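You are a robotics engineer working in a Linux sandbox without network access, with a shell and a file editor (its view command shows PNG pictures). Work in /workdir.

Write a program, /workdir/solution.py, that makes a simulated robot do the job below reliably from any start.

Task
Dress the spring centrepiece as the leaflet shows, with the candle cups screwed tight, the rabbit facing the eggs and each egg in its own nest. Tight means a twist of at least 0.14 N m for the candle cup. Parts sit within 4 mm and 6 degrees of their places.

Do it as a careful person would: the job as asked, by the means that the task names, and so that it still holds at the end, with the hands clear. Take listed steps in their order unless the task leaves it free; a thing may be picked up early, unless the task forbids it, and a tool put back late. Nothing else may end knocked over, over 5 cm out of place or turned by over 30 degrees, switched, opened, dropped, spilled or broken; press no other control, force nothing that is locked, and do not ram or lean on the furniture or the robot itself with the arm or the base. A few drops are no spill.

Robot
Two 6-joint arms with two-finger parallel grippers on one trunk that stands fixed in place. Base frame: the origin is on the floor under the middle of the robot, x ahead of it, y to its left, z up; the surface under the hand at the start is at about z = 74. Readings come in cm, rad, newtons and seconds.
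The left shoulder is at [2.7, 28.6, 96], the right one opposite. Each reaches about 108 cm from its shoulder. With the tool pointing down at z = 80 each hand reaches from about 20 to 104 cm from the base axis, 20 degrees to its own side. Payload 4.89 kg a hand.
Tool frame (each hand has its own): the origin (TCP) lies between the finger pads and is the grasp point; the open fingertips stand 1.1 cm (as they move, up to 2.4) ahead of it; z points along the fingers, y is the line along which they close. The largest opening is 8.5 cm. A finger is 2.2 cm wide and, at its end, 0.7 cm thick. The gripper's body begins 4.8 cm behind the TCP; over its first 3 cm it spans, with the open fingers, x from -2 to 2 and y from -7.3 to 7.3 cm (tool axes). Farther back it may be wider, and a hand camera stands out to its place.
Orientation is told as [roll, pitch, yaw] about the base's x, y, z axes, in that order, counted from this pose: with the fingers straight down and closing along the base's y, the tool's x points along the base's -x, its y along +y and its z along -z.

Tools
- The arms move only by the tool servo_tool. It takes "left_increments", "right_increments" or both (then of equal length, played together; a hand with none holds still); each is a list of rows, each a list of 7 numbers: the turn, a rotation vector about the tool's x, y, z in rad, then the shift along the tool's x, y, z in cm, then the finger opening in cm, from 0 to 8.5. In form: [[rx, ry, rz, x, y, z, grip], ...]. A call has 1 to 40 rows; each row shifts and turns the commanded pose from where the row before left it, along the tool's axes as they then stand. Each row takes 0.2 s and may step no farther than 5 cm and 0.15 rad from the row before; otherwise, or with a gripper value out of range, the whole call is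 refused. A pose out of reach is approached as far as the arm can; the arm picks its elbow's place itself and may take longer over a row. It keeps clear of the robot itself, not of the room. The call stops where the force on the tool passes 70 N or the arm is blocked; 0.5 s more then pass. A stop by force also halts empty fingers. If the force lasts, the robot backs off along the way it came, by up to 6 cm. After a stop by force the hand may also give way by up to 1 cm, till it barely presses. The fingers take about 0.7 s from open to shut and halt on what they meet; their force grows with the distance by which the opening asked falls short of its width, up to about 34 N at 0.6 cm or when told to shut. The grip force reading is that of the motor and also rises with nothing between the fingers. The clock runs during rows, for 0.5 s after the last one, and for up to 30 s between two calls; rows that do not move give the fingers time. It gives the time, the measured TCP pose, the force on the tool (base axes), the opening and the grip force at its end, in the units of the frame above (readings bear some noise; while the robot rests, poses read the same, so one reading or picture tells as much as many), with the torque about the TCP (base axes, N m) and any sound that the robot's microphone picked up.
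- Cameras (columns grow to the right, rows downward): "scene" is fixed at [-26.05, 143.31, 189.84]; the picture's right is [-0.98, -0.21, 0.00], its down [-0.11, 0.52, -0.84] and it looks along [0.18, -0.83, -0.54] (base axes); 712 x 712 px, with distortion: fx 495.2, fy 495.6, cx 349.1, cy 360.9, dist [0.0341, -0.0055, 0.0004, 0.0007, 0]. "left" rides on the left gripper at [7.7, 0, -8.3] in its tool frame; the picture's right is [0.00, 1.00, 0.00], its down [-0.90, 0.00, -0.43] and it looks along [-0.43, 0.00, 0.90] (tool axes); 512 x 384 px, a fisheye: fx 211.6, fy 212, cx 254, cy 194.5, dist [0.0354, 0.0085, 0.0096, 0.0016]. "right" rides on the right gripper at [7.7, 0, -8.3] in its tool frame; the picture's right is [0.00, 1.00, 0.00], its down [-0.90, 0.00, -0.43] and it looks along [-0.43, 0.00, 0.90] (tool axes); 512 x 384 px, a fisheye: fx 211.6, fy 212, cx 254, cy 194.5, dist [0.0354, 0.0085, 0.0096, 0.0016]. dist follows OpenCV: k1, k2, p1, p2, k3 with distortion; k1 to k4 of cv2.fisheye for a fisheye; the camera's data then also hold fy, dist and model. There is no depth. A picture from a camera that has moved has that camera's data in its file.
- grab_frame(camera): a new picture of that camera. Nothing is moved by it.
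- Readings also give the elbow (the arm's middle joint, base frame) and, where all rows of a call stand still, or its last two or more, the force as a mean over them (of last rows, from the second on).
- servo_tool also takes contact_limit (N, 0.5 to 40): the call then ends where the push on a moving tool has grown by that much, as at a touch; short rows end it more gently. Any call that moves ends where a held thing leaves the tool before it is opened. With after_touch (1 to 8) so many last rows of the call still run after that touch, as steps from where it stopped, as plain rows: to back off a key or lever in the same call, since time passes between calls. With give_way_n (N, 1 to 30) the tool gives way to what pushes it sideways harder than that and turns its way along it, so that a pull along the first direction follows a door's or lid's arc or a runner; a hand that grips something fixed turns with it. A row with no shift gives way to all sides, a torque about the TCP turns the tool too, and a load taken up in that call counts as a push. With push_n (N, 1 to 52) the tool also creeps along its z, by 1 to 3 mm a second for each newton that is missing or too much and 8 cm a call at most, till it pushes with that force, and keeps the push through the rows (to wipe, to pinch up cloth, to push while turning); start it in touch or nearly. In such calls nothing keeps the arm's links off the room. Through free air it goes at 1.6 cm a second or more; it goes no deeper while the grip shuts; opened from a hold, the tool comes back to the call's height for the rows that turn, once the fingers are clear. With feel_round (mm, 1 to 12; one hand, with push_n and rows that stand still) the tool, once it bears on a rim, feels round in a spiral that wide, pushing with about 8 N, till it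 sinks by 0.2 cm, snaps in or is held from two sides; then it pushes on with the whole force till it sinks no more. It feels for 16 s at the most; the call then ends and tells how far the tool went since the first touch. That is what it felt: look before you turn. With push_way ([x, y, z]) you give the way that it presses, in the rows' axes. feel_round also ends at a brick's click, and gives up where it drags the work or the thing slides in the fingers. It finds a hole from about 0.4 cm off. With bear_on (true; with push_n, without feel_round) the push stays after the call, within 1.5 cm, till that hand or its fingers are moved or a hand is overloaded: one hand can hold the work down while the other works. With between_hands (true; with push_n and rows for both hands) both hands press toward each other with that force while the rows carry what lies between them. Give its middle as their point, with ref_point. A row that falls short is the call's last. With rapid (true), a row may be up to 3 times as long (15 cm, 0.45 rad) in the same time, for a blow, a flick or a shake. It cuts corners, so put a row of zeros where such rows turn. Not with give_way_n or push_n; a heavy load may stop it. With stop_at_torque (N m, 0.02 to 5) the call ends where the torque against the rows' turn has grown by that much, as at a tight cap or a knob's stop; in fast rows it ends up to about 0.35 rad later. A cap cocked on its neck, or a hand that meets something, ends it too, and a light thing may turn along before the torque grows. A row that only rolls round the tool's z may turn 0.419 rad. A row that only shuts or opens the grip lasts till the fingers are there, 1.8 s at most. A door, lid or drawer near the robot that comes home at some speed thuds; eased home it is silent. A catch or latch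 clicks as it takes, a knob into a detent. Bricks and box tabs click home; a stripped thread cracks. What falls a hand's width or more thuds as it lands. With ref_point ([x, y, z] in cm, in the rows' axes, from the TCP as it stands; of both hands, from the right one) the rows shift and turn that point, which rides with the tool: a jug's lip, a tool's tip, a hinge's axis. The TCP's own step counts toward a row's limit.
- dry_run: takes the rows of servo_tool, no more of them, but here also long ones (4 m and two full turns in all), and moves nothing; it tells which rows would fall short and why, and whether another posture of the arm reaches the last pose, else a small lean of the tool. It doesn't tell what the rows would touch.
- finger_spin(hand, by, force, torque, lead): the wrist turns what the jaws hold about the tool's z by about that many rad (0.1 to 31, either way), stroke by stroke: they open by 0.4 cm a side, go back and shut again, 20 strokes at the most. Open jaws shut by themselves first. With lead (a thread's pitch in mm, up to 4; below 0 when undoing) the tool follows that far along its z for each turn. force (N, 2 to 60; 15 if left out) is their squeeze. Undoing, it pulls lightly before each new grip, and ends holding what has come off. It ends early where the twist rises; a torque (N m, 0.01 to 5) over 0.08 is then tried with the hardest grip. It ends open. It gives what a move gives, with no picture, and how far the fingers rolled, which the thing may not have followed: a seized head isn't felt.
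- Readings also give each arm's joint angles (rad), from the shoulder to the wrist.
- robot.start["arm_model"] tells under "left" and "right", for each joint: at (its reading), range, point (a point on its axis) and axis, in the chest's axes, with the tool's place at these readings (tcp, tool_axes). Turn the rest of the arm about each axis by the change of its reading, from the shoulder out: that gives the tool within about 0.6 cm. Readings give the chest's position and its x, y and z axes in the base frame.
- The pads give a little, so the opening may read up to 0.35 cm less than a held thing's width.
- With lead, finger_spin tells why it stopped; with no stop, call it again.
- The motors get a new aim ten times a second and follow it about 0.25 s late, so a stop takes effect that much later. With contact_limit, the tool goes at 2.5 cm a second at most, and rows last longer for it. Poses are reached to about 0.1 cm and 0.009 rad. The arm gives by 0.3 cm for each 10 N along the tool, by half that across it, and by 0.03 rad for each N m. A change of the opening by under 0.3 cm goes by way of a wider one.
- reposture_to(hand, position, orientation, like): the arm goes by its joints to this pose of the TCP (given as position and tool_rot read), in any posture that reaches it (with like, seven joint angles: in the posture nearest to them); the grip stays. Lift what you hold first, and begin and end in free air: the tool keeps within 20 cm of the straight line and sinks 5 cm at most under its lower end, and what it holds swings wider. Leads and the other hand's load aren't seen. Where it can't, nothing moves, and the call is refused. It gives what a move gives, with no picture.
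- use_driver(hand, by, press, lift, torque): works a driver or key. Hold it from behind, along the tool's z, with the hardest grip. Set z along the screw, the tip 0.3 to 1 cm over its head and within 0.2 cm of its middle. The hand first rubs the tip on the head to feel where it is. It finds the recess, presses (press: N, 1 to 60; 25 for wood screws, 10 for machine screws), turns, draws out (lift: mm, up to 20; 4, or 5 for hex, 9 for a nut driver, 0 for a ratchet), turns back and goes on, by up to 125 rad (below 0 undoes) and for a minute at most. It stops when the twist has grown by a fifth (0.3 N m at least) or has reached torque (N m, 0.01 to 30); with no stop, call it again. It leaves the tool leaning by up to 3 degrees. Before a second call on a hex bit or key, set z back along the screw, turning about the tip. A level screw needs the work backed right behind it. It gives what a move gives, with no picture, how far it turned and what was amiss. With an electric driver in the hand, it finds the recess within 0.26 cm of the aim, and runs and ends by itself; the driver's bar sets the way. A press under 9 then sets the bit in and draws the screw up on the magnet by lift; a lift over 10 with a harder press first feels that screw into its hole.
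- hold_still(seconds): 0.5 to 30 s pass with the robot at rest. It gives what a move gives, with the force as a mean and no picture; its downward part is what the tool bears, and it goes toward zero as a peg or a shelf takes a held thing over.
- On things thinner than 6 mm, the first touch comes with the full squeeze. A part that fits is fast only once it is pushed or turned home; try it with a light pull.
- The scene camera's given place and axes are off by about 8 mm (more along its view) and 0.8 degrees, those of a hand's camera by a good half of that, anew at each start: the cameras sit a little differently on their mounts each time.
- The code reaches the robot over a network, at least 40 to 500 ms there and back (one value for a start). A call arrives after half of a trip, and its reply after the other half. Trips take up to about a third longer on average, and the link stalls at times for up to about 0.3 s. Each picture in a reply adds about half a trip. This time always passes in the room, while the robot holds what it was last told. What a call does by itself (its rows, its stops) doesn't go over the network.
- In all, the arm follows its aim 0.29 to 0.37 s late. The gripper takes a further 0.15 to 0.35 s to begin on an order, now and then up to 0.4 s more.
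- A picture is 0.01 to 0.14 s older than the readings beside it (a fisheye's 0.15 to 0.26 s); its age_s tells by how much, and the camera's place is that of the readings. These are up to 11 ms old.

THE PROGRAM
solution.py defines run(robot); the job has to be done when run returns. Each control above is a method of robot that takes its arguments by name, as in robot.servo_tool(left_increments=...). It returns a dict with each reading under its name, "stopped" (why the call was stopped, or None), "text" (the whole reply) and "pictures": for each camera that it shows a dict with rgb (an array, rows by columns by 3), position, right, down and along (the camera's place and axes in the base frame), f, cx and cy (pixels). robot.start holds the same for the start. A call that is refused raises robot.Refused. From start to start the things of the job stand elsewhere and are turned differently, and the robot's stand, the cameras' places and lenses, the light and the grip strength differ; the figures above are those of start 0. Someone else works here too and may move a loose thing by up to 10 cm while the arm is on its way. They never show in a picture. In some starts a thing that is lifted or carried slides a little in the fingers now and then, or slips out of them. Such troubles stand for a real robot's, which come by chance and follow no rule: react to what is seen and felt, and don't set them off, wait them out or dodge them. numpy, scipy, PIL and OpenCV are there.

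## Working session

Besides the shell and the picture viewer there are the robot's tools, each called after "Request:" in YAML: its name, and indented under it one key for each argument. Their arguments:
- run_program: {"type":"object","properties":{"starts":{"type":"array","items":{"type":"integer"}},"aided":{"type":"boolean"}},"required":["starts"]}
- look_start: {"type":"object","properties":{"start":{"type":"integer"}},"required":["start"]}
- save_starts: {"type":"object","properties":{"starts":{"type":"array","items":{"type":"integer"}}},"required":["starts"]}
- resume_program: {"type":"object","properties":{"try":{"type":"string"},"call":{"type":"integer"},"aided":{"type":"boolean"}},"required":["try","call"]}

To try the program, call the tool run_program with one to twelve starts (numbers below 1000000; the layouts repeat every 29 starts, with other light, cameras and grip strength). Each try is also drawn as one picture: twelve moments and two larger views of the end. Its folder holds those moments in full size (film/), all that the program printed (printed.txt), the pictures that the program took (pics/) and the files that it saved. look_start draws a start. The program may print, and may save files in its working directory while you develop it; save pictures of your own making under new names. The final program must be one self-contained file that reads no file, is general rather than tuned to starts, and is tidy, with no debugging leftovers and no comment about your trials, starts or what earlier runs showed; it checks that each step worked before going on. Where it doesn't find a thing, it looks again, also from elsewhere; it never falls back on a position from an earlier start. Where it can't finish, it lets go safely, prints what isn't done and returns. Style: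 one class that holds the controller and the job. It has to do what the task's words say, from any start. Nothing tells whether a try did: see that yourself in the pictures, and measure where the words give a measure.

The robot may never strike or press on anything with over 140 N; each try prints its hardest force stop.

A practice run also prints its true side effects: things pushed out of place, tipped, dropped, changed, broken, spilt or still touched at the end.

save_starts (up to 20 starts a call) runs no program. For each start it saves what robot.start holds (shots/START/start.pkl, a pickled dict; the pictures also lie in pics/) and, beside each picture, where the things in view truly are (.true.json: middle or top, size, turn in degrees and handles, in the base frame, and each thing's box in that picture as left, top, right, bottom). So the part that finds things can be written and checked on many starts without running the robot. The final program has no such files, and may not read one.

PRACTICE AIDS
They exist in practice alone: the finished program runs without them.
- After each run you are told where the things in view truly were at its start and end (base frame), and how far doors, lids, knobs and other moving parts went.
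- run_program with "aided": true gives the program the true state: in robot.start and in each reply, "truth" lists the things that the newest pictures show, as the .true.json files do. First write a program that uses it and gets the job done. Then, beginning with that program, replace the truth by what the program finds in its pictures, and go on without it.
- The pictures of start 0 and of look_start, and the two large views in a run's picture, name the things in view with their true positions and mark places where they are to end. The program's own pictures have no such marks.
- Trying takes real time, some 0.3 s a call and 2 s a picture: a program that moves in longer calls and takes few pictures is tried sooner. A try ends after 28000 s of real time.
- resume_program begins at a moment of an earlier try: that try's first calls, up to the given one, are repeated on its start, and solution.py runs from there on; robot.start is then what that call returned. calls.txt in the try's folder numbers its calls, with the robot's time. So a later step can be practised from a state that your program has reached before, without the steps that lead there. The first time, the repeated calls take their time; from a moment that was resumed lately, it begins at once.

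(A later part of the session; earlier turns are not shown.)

```bash
cd /workdir; cat src/a_head.py src/b_shapes.py src/b_things.py
```

```text
"""Dress the spring centrepiece as its leaflet shows.

Both hand cameras are calibrated on the ringed holes of the moss bed. Every part is found by fitting its outline to
the pictures, taken with a grasp that is planned for reach and clearance, looked at in the fingers, set down by
touch and looked at once more in its place. Lengths are in cm, angles in rad, forces in N.
"""
import itertools
from types import SimpleNamespace as Record

import cv2
import numpy as np
from numpy.linalg import inv
from scipy.optimize import least_squares, linear_sum_assignment
from scipy.spatial import ConvexHull, cKDTree
from scipy.spatial.distance import cdist
from scipy.spatial.transform import Rotation

UP = np.array([0.0, 0.0, 1.0])
DOWN = np.diag([-1.0, 1.0, -1.0])
HANDS = ("left", "right")
SIDE = {"left": 1, "right": -1}
OTHER = {"left": "right", "right": "left"}


# ---------------------------------------------------------------- geometry

def unit(v):
    v = np.asarray(v, float)
    return v / (np.linalg.norm(v, axis=-1, keepdims=True) + 1e-12)


def turn(vector):
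    return cv2.Rodrigues(np.asarray(vector, float))[0]


def turn_vector(matrix):
    return Rotation.from_matrix(matrix).as_rotvec()


def yawed(angle):
    return turn(UP * angle)


def wrapped(angle):
    return (angle + np.pi) % (2 * np.pi) - np.pi


def swing(a, b):
    """The shortest turn from direction a to direction b, as a rotation vector."""
    normal = np.cross(a, b)
    return unit(normal) * np.arctan2(np.linalg.norm(normal), np.dot(a, b))


def frame(place, axes=None):
    pose = np.eye(4)
    pose[:3, 3] = place
    if axes is not None:
        pose[:3, :3] = axes
    return pose


def carried(pose, points):
    return np.asarray(points, float) @ pose[:3, :3].T + pose[:3, 3]


def shifted(pose, by):
    return frame(by) @ pose


def nudged(pose, step):
    """The pose shifted and turned in its own axes."""
    return pose @ frame(step[:3], turn(step[3:6]))


def pointing(place, yaw=0.0, pitch=0.0):
    """A tool pose with the fingers down, pitched about their closing line and then yawed."""
    return frame(place, yawed(yaw) @ turn([0, pitch, 0]) @ DOWN)


def heading(pose):
    return np.arctan2(pose[1, 0], pose[0, 0])


def lean(pose):
    return np.arccos(np.clip(pose[2, 2], -1, 1))


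def twist(a, b):
    return np.linalg.norm(turn_vector(a[:3, :3].T @ b[:3, :3]))


def gap(a, b):
    return np.linalg.norm(a[:3, 3] - b[:3, 3])


def grid(*axes):
    return np.stack(np.meshgrid(*axes, indexing="ij"), -1)


def lathe(profile, n=32):
    """Points on a body of revolution about z; the profile lists (radius, height)."""
    a = np.arange(n) * 2 * np.pi / n
    return np.vstack([np.c_[r * np.cos(a), r * np.sin(a), np.full(n, z)] for r, z in profile])


def ovoid(centre, radii, pitch=0.0):
    ball = lathe([(np.sin(a), np.cos(a)) for a in np.linspace(0, np.pi, 13)], 20)
    return (ball * radii) @ turn([0, pitch, 0]).T + centre


def block(x, y, z):
    return grid(x, y, z).reshape(-1, 3).astype(float)


def inside(polygon, points, margin=0.0):
    edge = np.roll(polygon, -1, 0) - polygon
    out = unit(np.c_[edge[:, 1], -edge[:, 0]])
    return (points @ out.T - (polygon * out).sum(1)).max(1) < margin


# ---------------------------------------------------------------- the bed and the hand

BED_TOP = 2.83
RINGS = np.array([(a, side * b, radius) for side in (1, -1) for a, b, radius in [
    (7.88, 15.2, 0.52), (7.88, 6.8, 0.52), (7.88, 4.2, 0.52), (3.49, 14.9, 0.62), (-6.6, 14.9, 0.62),
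    (-2.0, 12.2, 0.84), (-2.81, 6.25, 0.84), (-6.6, 9.39, 1.93), (-6.6, 3.12, 1.93)]] + [(2.18, 0, 3.08)])


def fingertip(width):
    """How far the fingertips stand ahead of the TCP at this opening."""
    return np.sqrt(5.7 ** 2 - (width / 2 - 0.55) ** 2) - 3.25


def gripper_pieces(width):
    """Convex pieces of the gripper that its own camera can see, in the tool frame."""
    tip, y = fingertip(width), width / 2
    pieces = [block([-2.1, 2.1], np.linspace(-2.6, 2.6, 5), [-4.8, -8])]
    for s in (1, -1):
        knuckle = block([-1.6, 1.6], [s * y, s * (y + 2.3)], [tip - 3.9, tip - 5])
        pieces.append(np.vstack([block([-1.15, 1.15], [s * y, s * (y + 0.8)], [tip]),
                                 block([-1.15, 1.15], [s * y, s * (y + 1.5)], [tip - 1.2, tip - 4.2])]))
        pieces.append(np.vstack([knuckle, block([-2, 2], s * np.linspace(1.5, 7.3, 4), [-6.8])]))
        pieces.append(block([-2, 2], s * np.linspace(1.5, 7.5, 4), [-6.8, -9.5]))
    return pieces


# ---------------------------------------------------------------- the things

# Shades of each material from dark to light, as they look when the table's wood has its middle shade.
TINTS = {
    "wood": [(120, 82, 50), (197, 145, 93), (252, 205, 145)],
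    "moss": [(75, 90, 35), (135, 153, 65), (190, 205, 100)],
    "paper": [(150, 135, 125), (215, 205, 205), (250, 250, 250)],
    "paint": [(135, 112, 96), (211, 200, 200), (250, 245, 245)],
    "wax": [(140, 108, 82), (238, 212, 188), (255, 250, 235)],
    "brass": [(75, 52, 20), (150, 105, 35), (249, 200, 92), (250, 250, 190), (245, 250, 250)],
    "fur": [(62, 38, 22), (112, 70, 40), (160, 108, 72)],
    "turf": [(70, 66, 42), (139, 133, 99)],
    "bark": [(70, 44, 25), (120, 80, 54)],
    "box": [(28, 36, 16), (62, 82, 30), (100, 130, 68)],
    "leaf": [(45, 54, 20), (100, 105, 41)],
    "carrot": [(115, 48, 16), (190, 95, 42), (250, 150, 85)],
    "twine": [(85, 65, 45), (165, 130, 92)],
    "pink": [(160, 78, 70), (255, 171, 191)],
    "blue": [(85, 95, 100), (140, 185, 232)],
    "yellow": [(170, 120, 27), (250, 222, 96)],
    "green": [(115, 125, 62), (182, 231, 154)],
}


def skin(pieces, step):
    """Points about a step apart on the faces of these convex pieces."""
    points = []
    for piece in pieces:
        faces = ConvexHull(piece).equations
        nodes = block(*[np.linspace(a, b, int((b - a) / step) + 2) for a, b in zip(piece.min(0), piece.max(0))])
        out = nodes @ faces[:, :3].T + faces[:, 3]
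        near = np.abs(out.max(1)) < 0.55 * step
        points.append((nodes - faces[out.argmax(1), :3] * out.max(1)[:, None])[near])
    return np.vstack(points)


def grasps(point, width, backs, tilts, yaws=(0,), skews=(0,), spare=1.0, cost=0.0):
    """Ways to grip a thing at a point: the TCP stays back from it, and the tool tilts either way from the thing's axis."""
    return [Record(tool=nudged(pointing(point, yaw, np.radians(tilt)), [0, 0, -back, 0, 0, skew]), point=point,
                   width=width, opening=width + spare, cost=cost + abs(back - backs[0]) + abs(skew))
            for yaw, back, skew, tilt in itertools.product(yaws, backs, skews, sorted({*tilts, *np.negative(tilts)}))]


def make_kind(name, pieces, tints, core, holds=(), turns=24, rims=(), roam=1.2, rests=(), racked=0.0, seat=0.0,
              mouth=BED_TOP, wobble=0.02, play=(0.34, 0.08), crisp=1.0):
    """A kind of thing: convex pieces about its lowest point, with z up as it stands in the bed.

    core is a point well inside its main colour, and roam how far that colour's peak may lie from it. turns tells
    how many turns about z look alike, rims are rings seen inside its outline, rests the ways in which it may lie.
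    Its lowest point waits at the height racked, meets its place at mouth and ends at seat. wobble is how far a
    fitted lean may be off, and play how far it may seem shifted and turned when it sits in its place. crisp is
    below 1 if its outline shows less clearly than most.
    """
    corners = np.vstack(pieces)
    middle = (corners.min(0) + corners.max(0)) / 2
    radius = np.linalg.norm(corners - middle, axis=1).max()
    return Record(name=name, pieces=pieces, tints=tints, core=np.array(core, float), holds=holds, turns=turns,
                  rims=list(rims), roam=roam, rests=[turn(rest) for rest in rests], racked=racked, seat=seat, mouth=mouth,
                  wobble=wobble, play=np.array(play), crisp=crisp, middle=middle, radius=radius, corners=corners,
                  cloud=skin(pieces, max(0.6, radius / 28)))


def rabbit_pieces():
    pair = lambda x, y, z, radii, pitch: [ovoid([x, s * y, z], radii, pitch) for s in (1, -1)]
    body = [lathe([(2.73, 0), (2.73, 1.17)]), ovoid([-0.94, 0, 3.61], [2.73, 2.21, 2.48]),
            ovoid([0.22, 0, 5.91], [1.67, 1.62, 2.42], 0.1), ovoid([-3.64, 0, 2.42], [0.61, 0.64, 0.66]),
            *pair(-1.12, 1.64, 2.88, [1.92, 1.11, 1.62], 0.05), *pair(1.78, 0.73, 4.68, [0.45, 0.37, 1.37], -0.25)]
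    head = [ovoid([0.74, 0, 8.34], [1.79, 1.42, 1.59]), ovoid([2.0, 0, 8.18], [0.89, 0.75, 0.72]),
            *pair(-1.41, 0.92, 8.68, [1.93, 0.47, 0.7], -0.26)]
    return body + [carried(frame([0, -0.08, 0], yawed(0.34)), piece) for piece in head]


def fence_pieces():
    picket = np.vstack([block([-0.4, 0.4], [-0.6, 0.6], [1.6, 6.65]), block([-0.4, 0.4], [0], [7.4])])
    return ([picket + [0, y, 0] for y in (-4.2, -2.1, 0, 2.1, 4.2)]
            + [block([-0.22, 0.22], [-4.95, 4.95], [z, z + 0.8]) for z in (2.5, 5.0)]
            + [lathe([(0.32, 0), (0.32, 1.7)], 12) + [0, y, 0] for y in (-4.2, 4.2)])


def leaflet_pieces():
    side = lambda corners: np.array([(x, y, z) for x, z in corners for y in np.linspace(-20.8, 20.8, 3)])
    return [side([(0, 0), (0.3, 0), (15, 25.7), (15.3, 25.7)]), side([(0.3, 0), (7.5, 12.5), (18.8, 0)])]


def candle(name, height):
    holds = (grasps([0, 0, height - 2.5], 4.0, (0, 1.2), TILTS + (90,))
             + grasps([0, 0, 2.5], 4.0, (1.2,), (90, 120, 135), cost=1.0))
    return make_kind(name, [lathe([(2.0, 0), (2.0, height)])], ["wax"], [0, 0, height / 2], holds, roam=2.0,
                     rests=[LYING, [0, 0.8, 0]], seat=4.67, mouth=6.15)


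def egg(colour):
    profile = [(0.57, 0), (1.04, 0.3), (1.47, 0.8), (1.63, 1.4), (1.68, 2), (1.63, 2.6), (1.48, 3.2), (1.22, 3.8),
               (0.87, 4.3), (0.38, 4.6), (0.05, 4.7)]
    holds = (grasps([0, 0, 2.1], 3.35, (1.65, 1.3), TILTS + (90, 115))
             + grasps([0, 0, 2.2], 3.55, (1.5,), (70, 90, 110), skews=(0.5, -0.5)))
    return make_kind(colour + " egg", [lathe(profile)], [colour], [0, 0, 2.2], holds, rests=[[0, 1.74, 0], [0, 1.0, 0]],
                     seat=1.7, wobble=0.08, play=(0.45, 0.12))


LYING, TILTS = [0, np.pi / 2, 0], (0, 15, 30, 45, 57, 70)
TALL, SHORT = candle("tall candle", 10.5), candle("short candle", 7.0)
GREEN, YELLOW, BLUE, PINK = (egg(colour) for colour in ("green", "yellow", "blue", "pink"))
BALL = make_kind("boxwood ball", [ovoid([0, 0, 5.8], 1.85), lathe([(0.4, 0), (0.4, 4.2)], 12)], ["box", "bark"], [0, 0, 5.8],
                 grasps([0, 0, 5.8], 3.6, (1.2, 1.55), (0, 20, 35, 45, 55, 70, 90, 120))
                 + grasps([0, 0, 5.8], 3.6, (1.4,), (70, 90), skews=(0.6, -0.6))
                 + grasps([0, 0, 5.8], 3.6, (1.8,), (90,), skews=(0, 0.3, -0.3), spare=0.7, cost=3.0)
                 + grasps([0, 0, 2.6], 0.8, (1.5, 1.95), (90,), spare=0.7, cost=1.5)
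                 + grasps([0, 0, 1.2], 0.8, (1.5,), (115, 135), cost=3.0),
                 roam=0.8, rests=[[0, tilt, 0] for tilt in (1.57, 0.75, 1.3, 1.85, 2.35)], racked=0.8, seat=1.0,
                 play=(0.45, 0.09))
CARROT = make_kind("carrot", [lathe([(0.3, 0), (0.69, 2), (0.85, 3.5), (0.91, 4.4), (0.78, 5.0)], 16),
                              lathe([(0.25, 5), (0.58, 7.35)], 12)], ["carrot", "leaf"], [0, 0, 3.7],
                   grasps([0, 0, 4.3], 1.8, (1.1, 1.9, 2.15), TILTS + (90,)), rests=[[0, 1.42, 0]], racked=0.8, seat=1.0)
CUP = make_kind("candle cup", [lathe([(2.4, 1.35), (2.53, 1.6), (2.53, 3.2)]), lathe([(1.45, 0), (1.45, 0.4), (0.8, 1.35)])],
                ["brass"], [0, 0, 2.2], grasps([0, 0, 2.4], 5.0, (0.45, 1.2), TILTS),
                rims=[lathe([ring]) for ring in ((2.53, 3.2), (2.13, 3.1), (2.13, 1.77))], roam=1.6,
                rests=[[0, 0.9, 0], LYING], seat=3.33, mouth=4.1, wobble=0.04, play=(0.4, 0.12), crisp=0.82)
RABBIT = make_kind("rabbit", rabbit_pieces(), ["fur", "turf"], [-0.4, 0, 4.8],
                   grasps([0.6, 0, 6.2], 3.35, (1.2,), (0, 15, 30, 45), (0, np.pi), spare=2.4)
                   + grasps([-0.7, 0, 4.3], 5.8, (1.4,), (30, 45, 60, 90), (np.pi / 2, -np.pi / 2), spare=1.8, cost=2.0)
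                   + grasps([0, 0, 0.6], 5.45, (1.3,), (90, 110), (1.1, 1.57, 2.0), cost=3.0),
                   turns=1, roam=2.0, rests=[[1.57, 0, 0], [-1.57, 0, 0], [0, -1.3, 0], LYING], seat=2.03,
                   play=(0.34, 0.055))
FENCE = make_kind("fence", fence_pieces(), ["paint"], [0, 0, 4.5],
                  grasps([0, 0, 5.5], 0.8, (0.5, 1.5), (0, 15, 30, 45), (np.pi / 2,), spare=1.2)
                  + grasps([0, 2.1, 5.5], 0.8, (0.8,), (0, 15), (np.pi / 2, -np.pi / 2), spare=1.2, cost=1.0)
                  + grasps([0, 2.4, 4.5], 5.8, (1.6,), (90,), skews=(np.pi / 2, -np.pi / 2)),
                  turns=2, roam=3.6, rests=[[0, tilt, 0] for tilt in (1.57, 0.5, 1.2, 1.95)], racked=1.0, seat=1.2)
SPOOL = make_kind("spool", [lathe([(3.2, 0), (4.0, 1.2), (4.0, 5.8), (3.2, 7.0)])], ["twine"], [0, 0, 3.5], roam=2.0,
                  crisp=0.8)
LEAFLET = make_kind("leaflet", leaflet_pieces(), ["paper"], [3, 0, 4], turns=1)

# The leaflet's steps in their order: what goes where on the bed (ahead of its middle, to the left) and facing how.
STEPS = [(CUP, 2.4, -7.8, 0), (CUP, 2.4, 7.8, 0),
         (FENCE, 7.88, -11, 0), (FENCE, 7.88, 0, 0), (FENCE, 7.88, 11, 0),
         (RABBIT, 2.18, 0, np.pi),
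         (CARROT, -2.0, 12.2, 0), (CARROT, -2.81, 6.25, 0), (CARROT, -2.81, -6.25, 0), (CARROT, -2.0, -12.2, 0),
         (BALL, 3.49, 14.9, 0), (BALL, 3.49, -14.9, 0), (BALL, -6.6, 14.9, 0), (BALL, -6.6, -14.9, 0),
         (GREEN, -6.6, -9.39, 0), (YELLOW, -6.6, -3.12, 0), (BLUE, -6.6, 3.12, 0), (PINK, -6.6, 9.39, 0),
         (SHORT, 2.4, -7.8, 0), (TALL, 2.4, 7.8, 0)]
STOCK = [(SPOOL, 1), (CARROT, 4), (BALL, 4), (GREEN, 1), (YELLOW, 1), (BLUE, 1), (PINK, 1), (FENCE, 3), (RABBIT, 1),
         (TALL, 1), (SHORT, 1), (CUP, 2)]
```

```bash
cd /workdir; cat src/c_cam.py src/d_fit.py
```

```text
# ---------------------------------------------------------------- pictures

TONE_SPREAD = np.float32([0.16, 0.08, 0.08])


def project(view, points):
    """Pixel of each point in a fisheye picture."""
    d = (np.asarray(points, float) - view.pose[:3, 3]) @ view.pose[:3, :3]
    r = np.hypot(d[..., 0], d[..., 1]) + 1e-9
    t = np.minimum(np.arctan2(r, d[..., 2]), 1.5)
    t2, k = t * t, view.dist
    scale = t * (1 + t2 * (k[0] + t2 * (k[1] + t2 * (k[2] + t2 * k[3])))) / r
    return view.centre + view.focal * d[..., :2] * scale[..., None]


def sample(image, pixels):
    """Bilinear samples of an image, zero outside it."""
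    flat = np.asarray(pixels, np.float32).reshape(-1, 2)
    padded = np.zeros((1024 * (len(flat) // 1024 + 1), 2), np.float32)
    padded[:len(flat)] = flat
    out = cv2.remap(image, padded.reshape(-1, 1024, 2), None, cv2.INTER_LINEAR)
    return out.reshape((-1,) + image.shape[2:])[:len(flat)].reshape(np.shape(pixels)[:-1] + image.shape[2:])


def silhouette(view, pieces, grow=0):
    """Mask of the pixels that these convex point sets cover."""
    mask = np.zeros(view.rgb.shape[:2], np.uint8)
    for piece in pieces:
        hull = cv2.convexHull(project(view, piece).astype(np.float32))
        cv2.fillConvexPoly(mask, np.round(hull * 8).astype(np.int32), 1, shift=3)
    if grow:
        mask = cv2.dilate(mask, cv2.getStructuringElement(cv2.MORPH_ELLIPSE, (2 * grow + 1,) * 2))
    return mask > 0


def tones(rgb):
    """Log brightness and two log colour ratios: their steps don't depend on exposure or colour cast."""
    r, g, b = np.moveaxis(np.log(np.asarray(rgb, np.float32) + 25), -1, 0)
    return np.stack([(r + 2 * g + b) / 4, 2.0 * (r - g), 1.2 * (g - b)], -1)


def make_view(picture, hand, mount, cast, grippers):
    """A picture with its camera, the pixels that no gripper covers and its tones without the camera's colour cast.

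    The given cast is refined on the table's wood, if enough of that is in sight.
    """
    tool = grippers[hand][0]
    view = Record(hand=hand, tool=tool, pose=tool @ mount, picture=picture, grippers=grippers, maps={},
                  rgb=picture["rgb"], dist=picture["dist"], centre=np.array([picture["cx"], picture["cy"]]),
                  focal=np.array([picture["f"], picture["fy"]]))
    rows, columns = view.rgb.shape[:2]
    free = np.linalg.norm(grid(np.arange(rows), np.arange(columns))[..., ::-1] - view.centre, axis=2) < 0.48 * columns
    free[[0, 1, -2, -1]] = False
    pieces = [carried(pose, piece) for pose, width in grippers.values() for piece in gripper_pieces(width)]
    ahead = [piece for piece in pieces if (unit(piece - view.pose[:3, 3]) @ view.pose[:3, 2]).max() > 0.3]
    view.free = (free & ~silhouette(view, ahead, 2)).astype(np.uint8)
    view.tones = tones(cv2.GaussianBlur(view.rgb.astype(np.float32), (0, 0), 0.6))
    off = (view.tones - tones(TINTS["wood"][1]))[::2, ::2][view.free[::2, ::2] > 0]
    woody = off[(np.abs(off - cast * [0, 1, 1]) < [0.7, 0.16, 0.14]).all(1)]
    view.cast = np.median(woody, 0) if len(woody) > 600 else cast
    view.tones -= view.cast * [0.8, 1, 1]
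    return view


def sees(view, points):
    return sample(view.free, project(view, points)) > 0


def nearness(view, tint):
    """For each pixel, how near its tones come to the shades of a material."""
    if tint not in view.maps:
        shades = tones(TINTS[tint]) / TONE_SPREAD
        pixels = view.tones / TONE_SPREAD
        least = np.inf
        for a, b in zip(shades, shades[1:]):
            along = (pixels - a) @ unit(b - a).astype(np.float32)
            past = along - np.clip(along, 0, np.linalg.norm(b - a))
            least = np.minimum(least, np.square(pixels - a) @ np.ones(3, np.float32) - along ** 2 + past ** 2)
        view.maps[tint] = ((1 + least / 4) ** -3).astype(np.float16)
    return view.maps[tint].astype(np.float32)


def likeness(view, tints):
    """For each pixel, from 0 to 255: whether it shows one of these materials rather than table or moss."""
    key = tuple(tints)
    if key not in view.maps:
        own = np.max([nearness(view, tint) for tint in tints], 0)
        view.maps[key] = (255 * own / (own + nearness(view, "wood") + nearness(view, "moss") + 0.04)).astype(np.uint8)
    return view.maps[key]


def peak_offset(a, b, c):
    """Where the parabola through three samples peaks, from the middle one."""
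    return np.clip(0.5 * (a - c) / np.minimum(a - 2 * b + c, -1e-6), -1, 1)


def find_rings(view, bed, reach, sweep):
    """The bed's cream rings near a guess of its pose: their numbers and pixels, and the pose that they suggest."""
    res = 12
    half = np.array([12.0, 19.0]) + reach + 18 * sweep
    flat = grid(*[np.arange(-h, h, 1 / res) for h in half], [BED_TOP])[:, :, 0]
    pixels = project(view, carried(bed, flat))
    light = sample(view.rgb.astype(np.float32) @ np.float32([1, 0, 1]), pixels)
    seen = sample(view.free, pixels).astype(np.float32)
    maps = {}
    for radius in set(RINGS[:, 2]):
        n = int((radius + 0.35) * res)
        d = np.linalg.norm(grid(*[np.arange(-n, n + 1) / res] * 2), axis=2)
        ring = np.exp(-0.5 * ((d - radius) / 0.13) ** 2).astype(np.float32)
        match = np.pad(cv2.matchTemplate(light, ring, cv2.TM_CCOEFF_NORMED), n)
        maps[radius] = np.maximum(match, 0) * (cv2.blur(seen, (2 * n + 1,) * 2) > 0.97)
    broad = {radius: cv2.dilate(m, np.ones((3, 3))) for radius, m in maps.items()}
    shifts = grid(*[np.arange(-reach, reach + 0.01, 0.15)] * 2).reshape(-1, 2)
    best = (-1.0, 0.0, None)
    for angle in np.arange(-sweep, sweep + 0.001, 0.012):
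        spots = RINGS[:, :2] @ yawed(angle)[:2, :2].T + half
        total = sum(sample(broad[r], ((spot + shifts) * res)[:, ::-1]) ** 2 for spot, r in zip(spots, RINGS[:, 2]))
        if total.max() > best[0]:
            best = (total.max(), angle, shifts[total.argmax()])
    moved = frame([*best[2], 0], yawed(best[1]))
    numbers, found = [], []
    for k, (a, b, radius) in enumerate(RINGS):
        i, j = np.round((carried(moved, [a, b, 0])[:2] + half) * res).astype(int)
        window = maps[radius][i - 5:i + 6, j - 5:j + 6]
        u, v = np.unravel_index(window.argmax(), window.shape)
        if window[u, v] > 0.55 and 0 < u < 10 and 0 < v < 10 and window[u - 1:u + 2, v - 1:v + 2].min() > 0:
            spot = [i - 5 + u + peak_offset(*window[u - 1:u + 2, v]), j - 5 + v + peak_offset(*window[u, v - 1:v + 2])]
            numbers.append(k)
            found.append([*(np.array(spot) / res - half), BED_TOP])
    return Record(numbers=numbers, pixels=project(view, carried(bed, np.reshape(found, (-1, 3)))), bed=bed @ moved)


def ring_errors(view, rings, bed):
    spots = np.c_[RINGS[rings.numbers, :2], np.full(len(rings.numbers), BED_TOP)]
    return (project(view, carried(bed, spots)) - rings.pixels).ravel()


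def find_bed(view, height):
    """Rings of the largest green patch in the picture."""
    flat = grid(np.arange(20, 120, 0.5), np.arange(-70, 70, 0.5), [height + BED_TOP])[:, :, 0]
    r, g, b = sample(view.rgb, project(view, flat)).transpose(2, 0, 1)
    green = ((g > 0.98 * r) & (g > 1.3 * b + 5) & sees(view, flat)).astype(np.uint8)
    count, labels, stats, _ = cv2.connectedComponentsWithStats(cv2.morphologyEx(green, cv2.MORPH_OPEN, np.ones((3, 3))))
    if count < 2:
        return None
    patch = flat[labels == 1 + stats[1:, cv2.CC_STAT_AREA].argmax()][:, :2]
    centre, size, angle = cv2.minAreaRect(patch.astype(np.float32))
    angle = np.radians(angle) + (np.pi / 2 if size[0] > size[1] else 0)
    options = [find_rings(view, frame([*centre, height], yawed(angle + k)), 5.0, 0.12) for k in (0, np.pi)]
    best = max(options, key=lambda rings: len(rings.numbers))
    return best if len(best.numbers) >= 8 else None


def calibrate(views, mounts, bed, reach, sweep):
    """The cameras' mounts and the bed's pose that best explain the rings, and how many fit in each camera."""
    sightings = [(view, find_rings(view, bed, reach, sweep)) for view in views]
    sightings = [(view, rings) for view, rings in sightings if len(rings.numbers) > 3]
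    slack = np.array([1, 1, 1, 0.02, 0.02, 0.02] * 2 + [3, 3, 0.1, 0.1])

    def unpack(p):
        return ({hand: nudged(mounts[hand], p[6 * i:6 * i + 6]) for i, hand in enumerate(HANDS)},
                nudged(bed, [*p[12:15], 0, 0, p[15]]))

    def errors(p):
        tried, pose = unpack(p)
        for view, _ in sightings:
            view.pose = view.tool @ tried[view.hand]
        return np.concatenate([0.3 * p / slack] + [ring_errors(view, rings, pose) for view, rings in sightings])

    solved = least_squares(errors, np.zeros(16), loss="soft_l1", f_scale=0.3, x_scale=slack).x
    fitting = np.linalg.norm(errors(solved)[16:].reshape(-1, 2), axis=1) < 1.0
    hands = np.array([view.hand for view, rings in sightings for _ in rings.numbers], str)
    return (*unpack(solved), [fitting[hands == hand].sum() for hand in HANDS])


# ---------------------------------------------------------------- outlines

NOTHING = np.zeros((0, 4))


def outline(kind, pose, eye, step=0.3):
    """Points on a thing's outline as seen from the eye, and the outline's normals, in the base frame."""
    eye = (eye - pose[:3, 3]) @ pose[:3, :3]
    depth = np.linalg.norm(kind.middle - eye)
    look = (kind.middle - eye) / depth
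    across = unit(np.cross(look, [0.31, 0.57, 0.76]))
    plane = np.array([across, np.cross(look, across)]).T
    flatten = lambda p: (p - eye) @ plane * depth / np.maximum((p - eye) @ look, 1.0)[:, None]
    hulls, ends, owners = [], [], []
    for i, piece in enumerate(kind.pieces + kind.rims):
        flat = flatten(piece)
        order = cv2.convexHull(flat.astype(np.float32), returnPoints=False)[:, 0]
        hulls.append(flat[order])
        loop = piece[np.append(order, order[0])]
        run = np.append(0, np.cumsum(np.linalg.norm(np.diff(flat[np.append(order, order[0])], axis=0), axis=1)))
        n = max(4, int(run[-1] / step))
        at = np.interp((np.arange(n) + 0.5) * run[-1] / n, run, np.arange(len(run)))
        ends.append(np.c_[loop[at.astype(int)], loop[at.astype(int) + 1], at % 1])
        owners += [i] * n
    ends, owners = np.vstack(ends), np.array(owners)
    a, b = ends[:, :3], ends[:, 3:6]
    points = a + (b - a) * ends[:, 6:]
    flat, keep = flatten(points), np.ones(len(points), bool)
    for i, hull in enumerate(hulls[:len(kind.pieces)]):
        keep &= (owners == i) | (owners >= len(kind.pieces)) | ~inside(hull, flat, 0.05)
    if kind.rims:
        keep &= (owners < len(hulls) - 1) | inside(hulls[-2], flat, -0.12)
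    return carried(pose, points[keep]), unit(np.cross(b - eye, a - eye))[keep] @ pose[:3, :3].T


def hidden(eye, points, spheres):
    """Which of the points lie behind any of the spheres (x, y, z, radius)."""
    rays, to = unit(points - eye), spheres[:, :3] - eye
    far = np.linalg.norm(to, axis=1) + 1e-6
    axis = unit(rays.mean(0))
    cone = np.arccos(np.clip((rays @ axis).min(), -1, 1)) + np.arcsin(np.minimum(spheres[:, 3] / far, 1))
    near = to @ axis > far * np.cos(np.minimum(cone, np.pi))
    along = rays @ to[near].T
    return ((far[near] ** 2 - along ** 2 < spheres[near, 3] ** 2) & (along > 0)
            & (along < np.linalg.norm(points - eye, axis=1)[:, None] - 0.8)).any(1)


def facing(eye, points, normal):
    """How large a flat patch looks from the eye: the cosine of its slant over its distance."""
    ray = eye - points.mean(0)
    return ray @ normal / (ray @ ray)


def find_edges(view, kind, points, normals, reach):
    """For each outline point: how far out along its normal the picture has an edge, how clear it is, and px per cm."""
    pixels = project(view, points)
    way = (project(view, points + 0.02 * normals) - pixels) / 0.02
    scale = np.linalg.norm(way, axis=1) + 1e-6
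    span = max(2.0, reach * np.median(scale))
    t = np.arange(-int(2 * span) - 5, int(2 * span) + 4) / 2
    lines = pixels[:, None] + t[:, None] * unit(way)[:, None]
    line = sample(view.tones, lines)
    jump = np.linalg.norm(line[:, 6:] - line[:, 2:-4], axis=2)
    own = 0.35 + 0.65 * np.minimum(sample(likeness(view, kind.tints), lines)[:, 1:-7] / 130, 1)
    t = t[4:-2]
    peak = (jump[:, 1:-1] >= jump[:, 2:]) & (jump[:, 1:-1] > jump[:, :-2])
    merit = np.sqrt(jump[:, 1:-1]) * peak * own * np.exp(-0.5 * (t[1:-1] / span * 1.3) ** 2)
    rows, k = np.arange(len(points)), merit.argmax(1)
    a, b, c = (jump[rows, k + i] for i in range(3))
    clear = np.clip((b - 0.03) / 0.12, 0, 1) * (merit.max(1) > 0) * own[rows, k]
    return (t[k + 1] + 0.5 * peak_offset(a, b, c)) / scale, clear, scale


def draw_to_edges(kind, pose, views, slack, blockers, floor, reaches, axes):
    """Move an outline onto the edges in the pictures, looking for them within each of the reaches in turn."""
    moved = np.zeros(6)
    for reach in reaches:
        middle = carried(pose, kind.middle)
        normal, pull = np.diag(1 / np.square(slack)), -moved / np.square(slack)
        hits = shown = merit = 0.0
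        for view in views:
            eye = view.pose[:3, 3]
            points, normals = outline(kind, pose, eye, max(0.3, kind.radius / 25))
            visible = sees(view, points) & (points[:, 2] > floor) & ~hidden(eye, points, blockers)
            if visible.sum() < 6:
                continue
            out, clear, scale = find_edges(view, kind, points[visible], normals[visible], reach)
            rows = np.c_[normals @ axes, np.cross(points - middle, normals) @ axes][visible]
            noise = np.hypot(0.5 / scale, 0.06 + kind.radius / 300)
            weight = clear / (1 + (out / np.maximum(noise, 0.5 * reach)) ** 2) ** 2 / noise ** 2 / 3
            normal, pull = normal + rows.T @ (rows * weight[:, None]), pull + rows.T @ (weight * out)
            matched = clear * np.exp(-0.5 * (out / (1.5 * noise)) ** 2)
            hits, shown = hits + matched.sum() / len(points), shown + visible.mean()
            merit += (matched - 0.3).sum()
        step = np.linalg.solve(normal, pull)
        moved += step
        pose = frame(middle + axes @ step[:3], turn(axes @ step[3:])) @ shifted(pose, -middle)
    return Record(pose=pose, score=hits / max(shown, 0.4) / kind.crisp, shown=shown, merit=merit, views=views)


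def fit(kind, pose, views, slack, blockers=NOTHING, floor=-np.inf, reach=0.8, axes=np.eye(3)):
    """Fit a thing's outline to pictures. slack: how far it may shift along the axes and turn about them."""
    reaches = [reach] + [r for r in (1.2, 0.8, 0.5, 0.3, 0.2, 0.15) if kind.radius / 60 < r < reach]
    fits = [draw_to_edges(kind, pose, views, slack, blockers, floor, reaches, axes)]
    if kind.rims:
        # Rings inside one another can settle a wall's thickness off, so start again all round.
        fits += [draw_to_edges(kind, shifted(fits[0].pose, by), views, slack, blockers, floor, (0.25, 0.2, 0.15), axes)
                 for by in lathe([(0.38, 0)], 6)]
    found = max(fits, key=lambda found: found.merit)
    if kind.turns == 24:
        axis = found.pose[:3, 2]
        spin = np.arctan2(axis[1], axis[0]) if lean(found.pose) > 0.15 else 0.0
        found.pose = frame(found.pose[:3, 3], turn(swing(UP, axis)) @ yawed(spin))
    return found


def insight(kind, pose, eye, blockers):
    """What a picture from the eye would tell about the place of a thing's foot and its turn, as an information matrix."""
    points, normals = outline(kind, pose, eye, 0.5)
    rows = np.c_[normals, np.cross(points - pose[:3, 3], normals)][~hidden(eye, points, blockers)]
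    return rows.T @ rows / (0.01 + (np.linalg.norm(eye - pose[:3, 3]) / 250) ** 2)


def is_absent(kind, pose, views, blockers, floor):
    """Whether the pictures plainly show a thing's spot without the thing."""
    found = draw_to_edges(kind, pose, views, [0.5, 0.5, 0.2, 0.03, 0.03, 0.1], blockers, floor, (0.6, 0.3, 0.2), np.eye(3))
    return found.shown > 0.45 and found.score < 0.3


def sweep(kind, pose, views, shifts, band):
    """The shift at which the outline best parts the thing's colours from others: that contrast, and the pose."""
    total = np.zeros(len(shifts))
    for view in views:
        points, normals = outline(kind, pose, view.pose[:3, 3], max(0.5, kind.radius / 12))
        visible = sees(view, points)
        if visible.sum() > 5:
            pixels = project(view, points[visible])
            slopes = project(view, points[visible, None] + np.eye(3)) - pixels[:, None]
            out = band * np.einsum("nk,nkp->np", normals[visible], slopes)
            pixels = (pixels + np.tensordot(shifts, slopes, (1, 1))).astype(np.float32)
            inner, outer = (sample(likeness(view, kind.tints), pixels + s * out.astype(np.float32)) for s in (-1, 1))
            total += (inner.sum(1) - 0.8 * outer.sum(1)) / 255
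    return total.max(), shifted(pose, shifts[total.argmax()])


def best_views(views, point, count):
    """The nearest views that have this point in the picture."""
    around = point + 1.5 * np.vstack([np.eye(3), -np.eye(3)])
    rank = lambda view: np.linalg.norm(view.pose[:3, 3] - point) / (sees(view, around).mean() + 0.01)
    return [view for view in sorted(views, key=rank)[:count] if sees(view, around).any()]
```

```bash
cd /workdir; cat src/e_find.py src/f_arm.py
```

```text
# ---------------------------------------------------------------- finding things

def evidence(views, spots, blur=0.7):
    """A function that tells, for each spot, how well the pictures agree that a material is there."""
    pixels = [project(view, spots).astype(np.float32) for view in views]
    weights = [(sample(view.free, p) * (40 / np.linalg.norm(spots - view.pose[:3, 3], axis=-1)) ** 3).astype(np.float32)
               for view, p in zip(views, pixels)]
    sigmas = [blur * view.focal[0] / (view.pose[2, 3] - spots[..., 2].mean()) for view in views]
    return lambda picture: sum(w * sample(cv2.GaussianBlur(picture(view).astype(np.float32), (0, 0), sigma), p)
                               for view, p, w, sigma in zip(views, pixels, weights, sigmas)) / (sum(weights) + 0.1)


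def find_table(views, height):
    """The lowest and the highest corner of the wooden table top."""
    spots = grid(np.arange(10, 135, 0.5), np.arange(-100, 100, 0.5), [height])[:, :, 0]
    wood = evidence(views, spots, 0.3)(lambda view: nearness(view, "wood")) > 0.15
    _, labels, stats, _ = cv2.connectedComponentsWithStats(
        cv2.morphologyEx(wood.astype(np.uint8), cv2.MORPH_OPEN, np.ones((5, 5))))
    patch = spots[np.isin(labels, 1 + np.flatnonzero(stats[1:, cv2.CC_STAT_AREA] > 600))]
    return (patch.min(0), patch.max(0)) if len(patch) else None


def find_leaflet(views, bed):
    """The leaflet's stand, which faces the robot from behind the bed."""
    shifts = block(np.arange(9, 36, 0.8), np.arange(-14, 14, 0.8), [0])
    _, pose = max((sweep(LEAFLET, frame(bed[:3, 3], yawed(yaw)), views, shifts, 1.0) for yaw in (-0.06, 0, 0.06)),
                  key=lambda trial: trial[0])
    return fit(LEAFLET, pose, views, [2, 2, 0.01, 0.001, 0.001, 0.1], reach=2.0)


def over_table(view, table, leaflet):
    """Mask of the pixels that show the table top or what is on it, without the leaflet."""
    if "table" not in view.maps:
        corners = block(*np.transpose(table)[:2], table[0][2:])[[0, 1, 3, 2, 0]]
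        border = np.vstack([np.linspace(a, b, 40) for a, b in zip(corners, corners[1:])])
        mask = cv2.fillPoly(np.zeros_like(view.free), [np.round(project(view, border)).astype(np.int32)], 1)
        slices = [np.clip(piece, [-99, y, 0], [99, y + 4, 99]) for piece in LEAFLET.pieces for y in np.arange(-21, 21, 4)]
        view.maps["table"] = mask * view.free * ~silhouette(view, [carried(leaflet, piece) for piece in slices], 2)
    return view.maps["table"]


def postures(kind, fallen):
    """The turns in which a thing may be found: standing, or lying in any of its ways."""
    yaws = np.arange(24) * np.pi / 12
    standing = [yawed(yaw) for yaw in yaws[:24 // kind.turns]]
    return standing + [yawed(yaw) @ rest for rest in kind.rests for yaw in yaws if fallen]


def end_for_end(kind, pose):
    return pose @ frame(2 * kind.middle[2] * UP, DOWN)


def floor_for(kind, pose, height):
    """The height below which a thing is hidden, where it stands in a hole."""
    return height + BED_TOP if lean(pose) < 0.15 and (kind.racked or pose[2, 3] > height + 0.6) else -np.inf


def refit(kind, pose, views, height, blockers, reach=0.8):
    """Fit a thing that is at rest, making use of the table or the rack where it stands on one."""
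    floor = floor_for(kind, pose, height)
    if lean(pose) < 0.15 and abs(pose[2, 3] - height - kind.racked) < 0.6:
        pose = frame([*pose[:2, 3], height + kind.racked], yawed(heading(pose)))
        tilting = 0.02 if kind.racked else 0.001
        return fit(kind, pose, views, [2, 2, 0.01, tilting, tilting, 0.5], blockers, floor, reach)
    return fit(kind, pose, views, [2, 2, 0.5, 0.2, 0.2, 0.5], blockers, floor, reach)


def recognise(kind, spot, fallen, views, height, blockers):
    """The best fit of a thing whose core lies near the spot: first roughly, then about the core that was found."""
    views = best_views(views, spot, 3)
    best = Record(pose=frame(spot - kind.core), score=0.0, shown=0.0, merit=0.0, views=views)
    for roam, offset in ((kind.roam, 0.0), (0.4, 0.13)):
        step = max(0.4, roam / 7)
        across = np.arange(-roam, roam + 0.01, step)
        trials = []
        for axes in yawed(offset) @ postures(kind, fallen):
            pose = frame(spot - axes @ kind.core, axes)
            foot = carried(pose, kind.corners)[:, 2].min() - height
            levels = (0, 0.9, 1.8, 2.7) if fallen else (kind.racked,)
            levels = [level - foot for level in levels if abs(level - foot) < roam + (0.6 if fallen else 2.5)]
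            if levels:
                trials.append(sweep(kind, pose, views, block(across, across, levels), max(0.3, 0.6 * step)))
        trials.sort(key=lambda trial: -trial[0])
        for contrast, pose in trials[:3] + [trial for trial in trials[3:] if lean(trial[1]) < 0.15][:1]:
            found = refit(kind, pose, views, height, blockers, 2.5 * step) if contrast > 2 else best
            best = found if found.merit > best.merit else best
        spot = carried(best.pose, kind.core)
        if not 0.3 < best.score < 0.78 or len(trials) == 1:
            break
    if best.score > 0.3 and lean(best.pose) > 0.8:
        best = max(best, refit(kind, end_for_end(kind, best.pose), views, height, blockers), key=lambda found: found.merit)
    return best


def as_blockers(things):
    """Spheres that stand for these things where they may hide something."""
    clouds = [np.c_[carried(thing.pose, thing.kind.cloud), np.full(len(thing.kind.cloud), 0.45)] for thing in things]
    return np.vstack([NOTHING] + clouds)


def is_filled(point, things):
    """Whether the point lies inside any of these things."""
    return any((ConvexHull(piece).equations @ inv(thing.pose) @ np.append(point, 1)).max() < 0
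               for thing in things if gap(thing.pose, frame(point)) < 2 * thing.kind.radius for piece in thing.kind.pieces)


def search(kind, count, fallen, views, spots, strength, height, known):
    """The best fits of up to count things of a kind, tried where its colour is strongest and no known thing is."""
    blockers = as_blockers(known)
    taken = cKDTree(np.vstack([blockers[:, :3], -UP] + [carried(thing.pose, thing.kind.core) for thing in known]))
    spots, strength = spots[strength > 0.15], strength[strength > 0.15]
    strength[taken.query(spots, distance_upper_bound=1.6)[0] < 1.5] = 0
    fits = []
    for tries in range(count + 14):
        if not strength.any() or sum(found.score > 0.68 for found in fits) >= count and tries > count:
            break
        spot = spots[strength.argmax()]
        found = recognise(kind, spot, fallen, views, height, blockers)
        strength[np.linalg.norm((spots - spot)[:, :2], axis=1) < 2.5] = 0
        core, cloud = carried(found.pose, kind.core), carried(found.pose, kind.cloud)
        plain = found.score > 0.5 and found.shown > 0.7
        if plain and np.mean(taken.query(cloud)[0] < 0.6) < 0.45 and not is_filled(core, known):
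            footprint = cKDTree(cloud[:, :2])
            strength[footprint.query(spots[:, :2], distance_upper_bound=1.6)[0] < 1.5] = 0
            rivals = [other for other in fits if np.linalg.norm(carried(other.pose, kind.core) - core) < 2.5]
            fits = [other for other in fits if all(other is not rival for rival in rivals)]
            fits.append(max(rivals + [found], key=lambda found: found.merit))
    return sorted(fits, key=lambda found: -found.score)[:count]




def candle_top(kind, pose):
    """Points on the top of a candle, clear of its edge."""
    disc = block(*[np.arange(-1.35, 1.36, 0.15)] * 2, [2 * kind.middle[2]])
    return carried(pose, disc[np.hypot(disc[:, 0], disc[:, 1]) < 1.4])


def mottle(view, points):
    """How far the brightness at these points of a face strays from smooth shading."""
    pixels = project(view, points)
    u, v = (pixels - pixels.mean(0)).T
    light, smooth = sample(view.tones[..., 0], pixels), np.c_[np.ones(len(u)), u, v, u * u, u * v, v * v]
    return np.std(light - smooth @ np.linalg.lstsq(smooth, light, rcond=None)[0])
# ---------------------------------------------------------------- reach

def arm_geometry(start, hand):
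    """Link lengths of an arm, from the robot's own model of it."""
    model = start["arm_model"][hand]
    joints = np.array(model["point"]) + start["chest position"]
    side, tool_z = np.array(model["axis"][1]), np.array(model["tool_axes"][2])
    wrist_axis = np.array(model["axis"][5])
    wrist = abs((joints[6] - joints[5]) @ wrist_axis)
    centre = joints[6] - tool_z * ((joints[6] - joints[5]) @ tool_z)
    upper, fore = (np.linalg.norm(np.cross(joints[b] - joints[a], side)) for a, b in ((1, 3), (3, 4)))
    return Record(root=np.r_[joints[0, :2], joints[1, 2]], offset=(centre - joints[0]) @ side, upper=upper, fore=fore,
                  wrist=wrist, tool=(np.array(model["tcp"]) + start["chest position"] - centre) @ tool_z)


def posture(arm, poses):
    """The elbow-up posture for each tool pose: whether it suits the joints and the other shoulder, and its links."""
    poses = np.asarray(poses)
    z = poses[..., :3, 2]
    centre = poses[..., :3, 3] - arm.tool * z
    w = centre - arm.root
    radius = np.hypot(w[..., 0], w[..., 1])
    azimuth = np.arctan2(w[..., 1], w[..., 0]) - np.arcsin(np.clip(arm.offset / radius, -1, 1))
    out = np.stack([np.cos(azimuth), np.sin(azimuth), 0 * azimuth], -1)
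    side = np.cross(UP, out)
    link = unit(np.cross(z, side))
    q = w - arm.wrist * link
    ahead = (q * out).sum(-1)
    span = np.hypot(ahead, q[..., 2])
    roll = np.arctan2(-(poses[..., :3, 1] * link).sum(-1), -(poses[..., :3, 0] * link).sum(-1))
    fine = ((span > 24) & (span < arm.upper + arm.fore - 0.9) & (ahead > 14) & (np.abs(roll) < 2.9)
            & (np.abs((z * side).sum(-1)) < 0.9) & (np.hypot(w[..., 0], centre[..., 1] + arm.root[1]) > 31))
    rise = np.arctan2(q[..., 2], ahead) + np.arccos(np.clip(
        (span ** 2 + arm.upper ** 2 - arm.fore ** 2) / (2 * span * arm.upper), -1, 1))
    elbow = arm.root + arm.upper * (np.cos(rise)[..., None] * out + np.sin(rise)[..., None] * UP)
    first = arm.root + q - arm.offset * side
    joints = ([centre, centre - arm.wrist * link] + [first + k * (elbow - first) for k in (0, 0.2, 0.4, 0.6, 0.8, 1)]
              + [elbow + k * (arm.root - elbow) + arm.offset * side for k in (0, 0.22, 0.44)])
    return Record(fine=fine, span=span, roll=roll, yaw=azimuth + roll, joints=np.stack(joints, -2))


def between(arm, a, b, step=3.5, turn_step=0.12):
    """Poses from a (left out) to b on a straight line, rolling the way that the wrist allows."""
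    tilts = [swing(-UP, pose[:3, 2]) for pose in (a, b)]
    yaws = []
    for pose, tilt in zip((a, b), tilts):
        near = posture(arm, pose).yaw
        yaws.append(near + wrapped(heading(turn(-tilt) @ pose[:3, :3] @ DOWN) - near))
    turning = np.linalg.norm(tilts[1] - tilts[0]) + abs(yaws[1] - yaws[0])
    n = int(max(1, np.ceil(gap(a, b) / step), np.ceil(turning / turn_step)))
    mix = lambda u, v, k: u + (v - u) * k / n
    return [frame(mix(a[:3, 3], b[:3, 3], k), turn(mix(*tilts, k)) @ yawed(mix(*yaws, k)) @ DOWN)
            for k in range(1, n + 1)]
```

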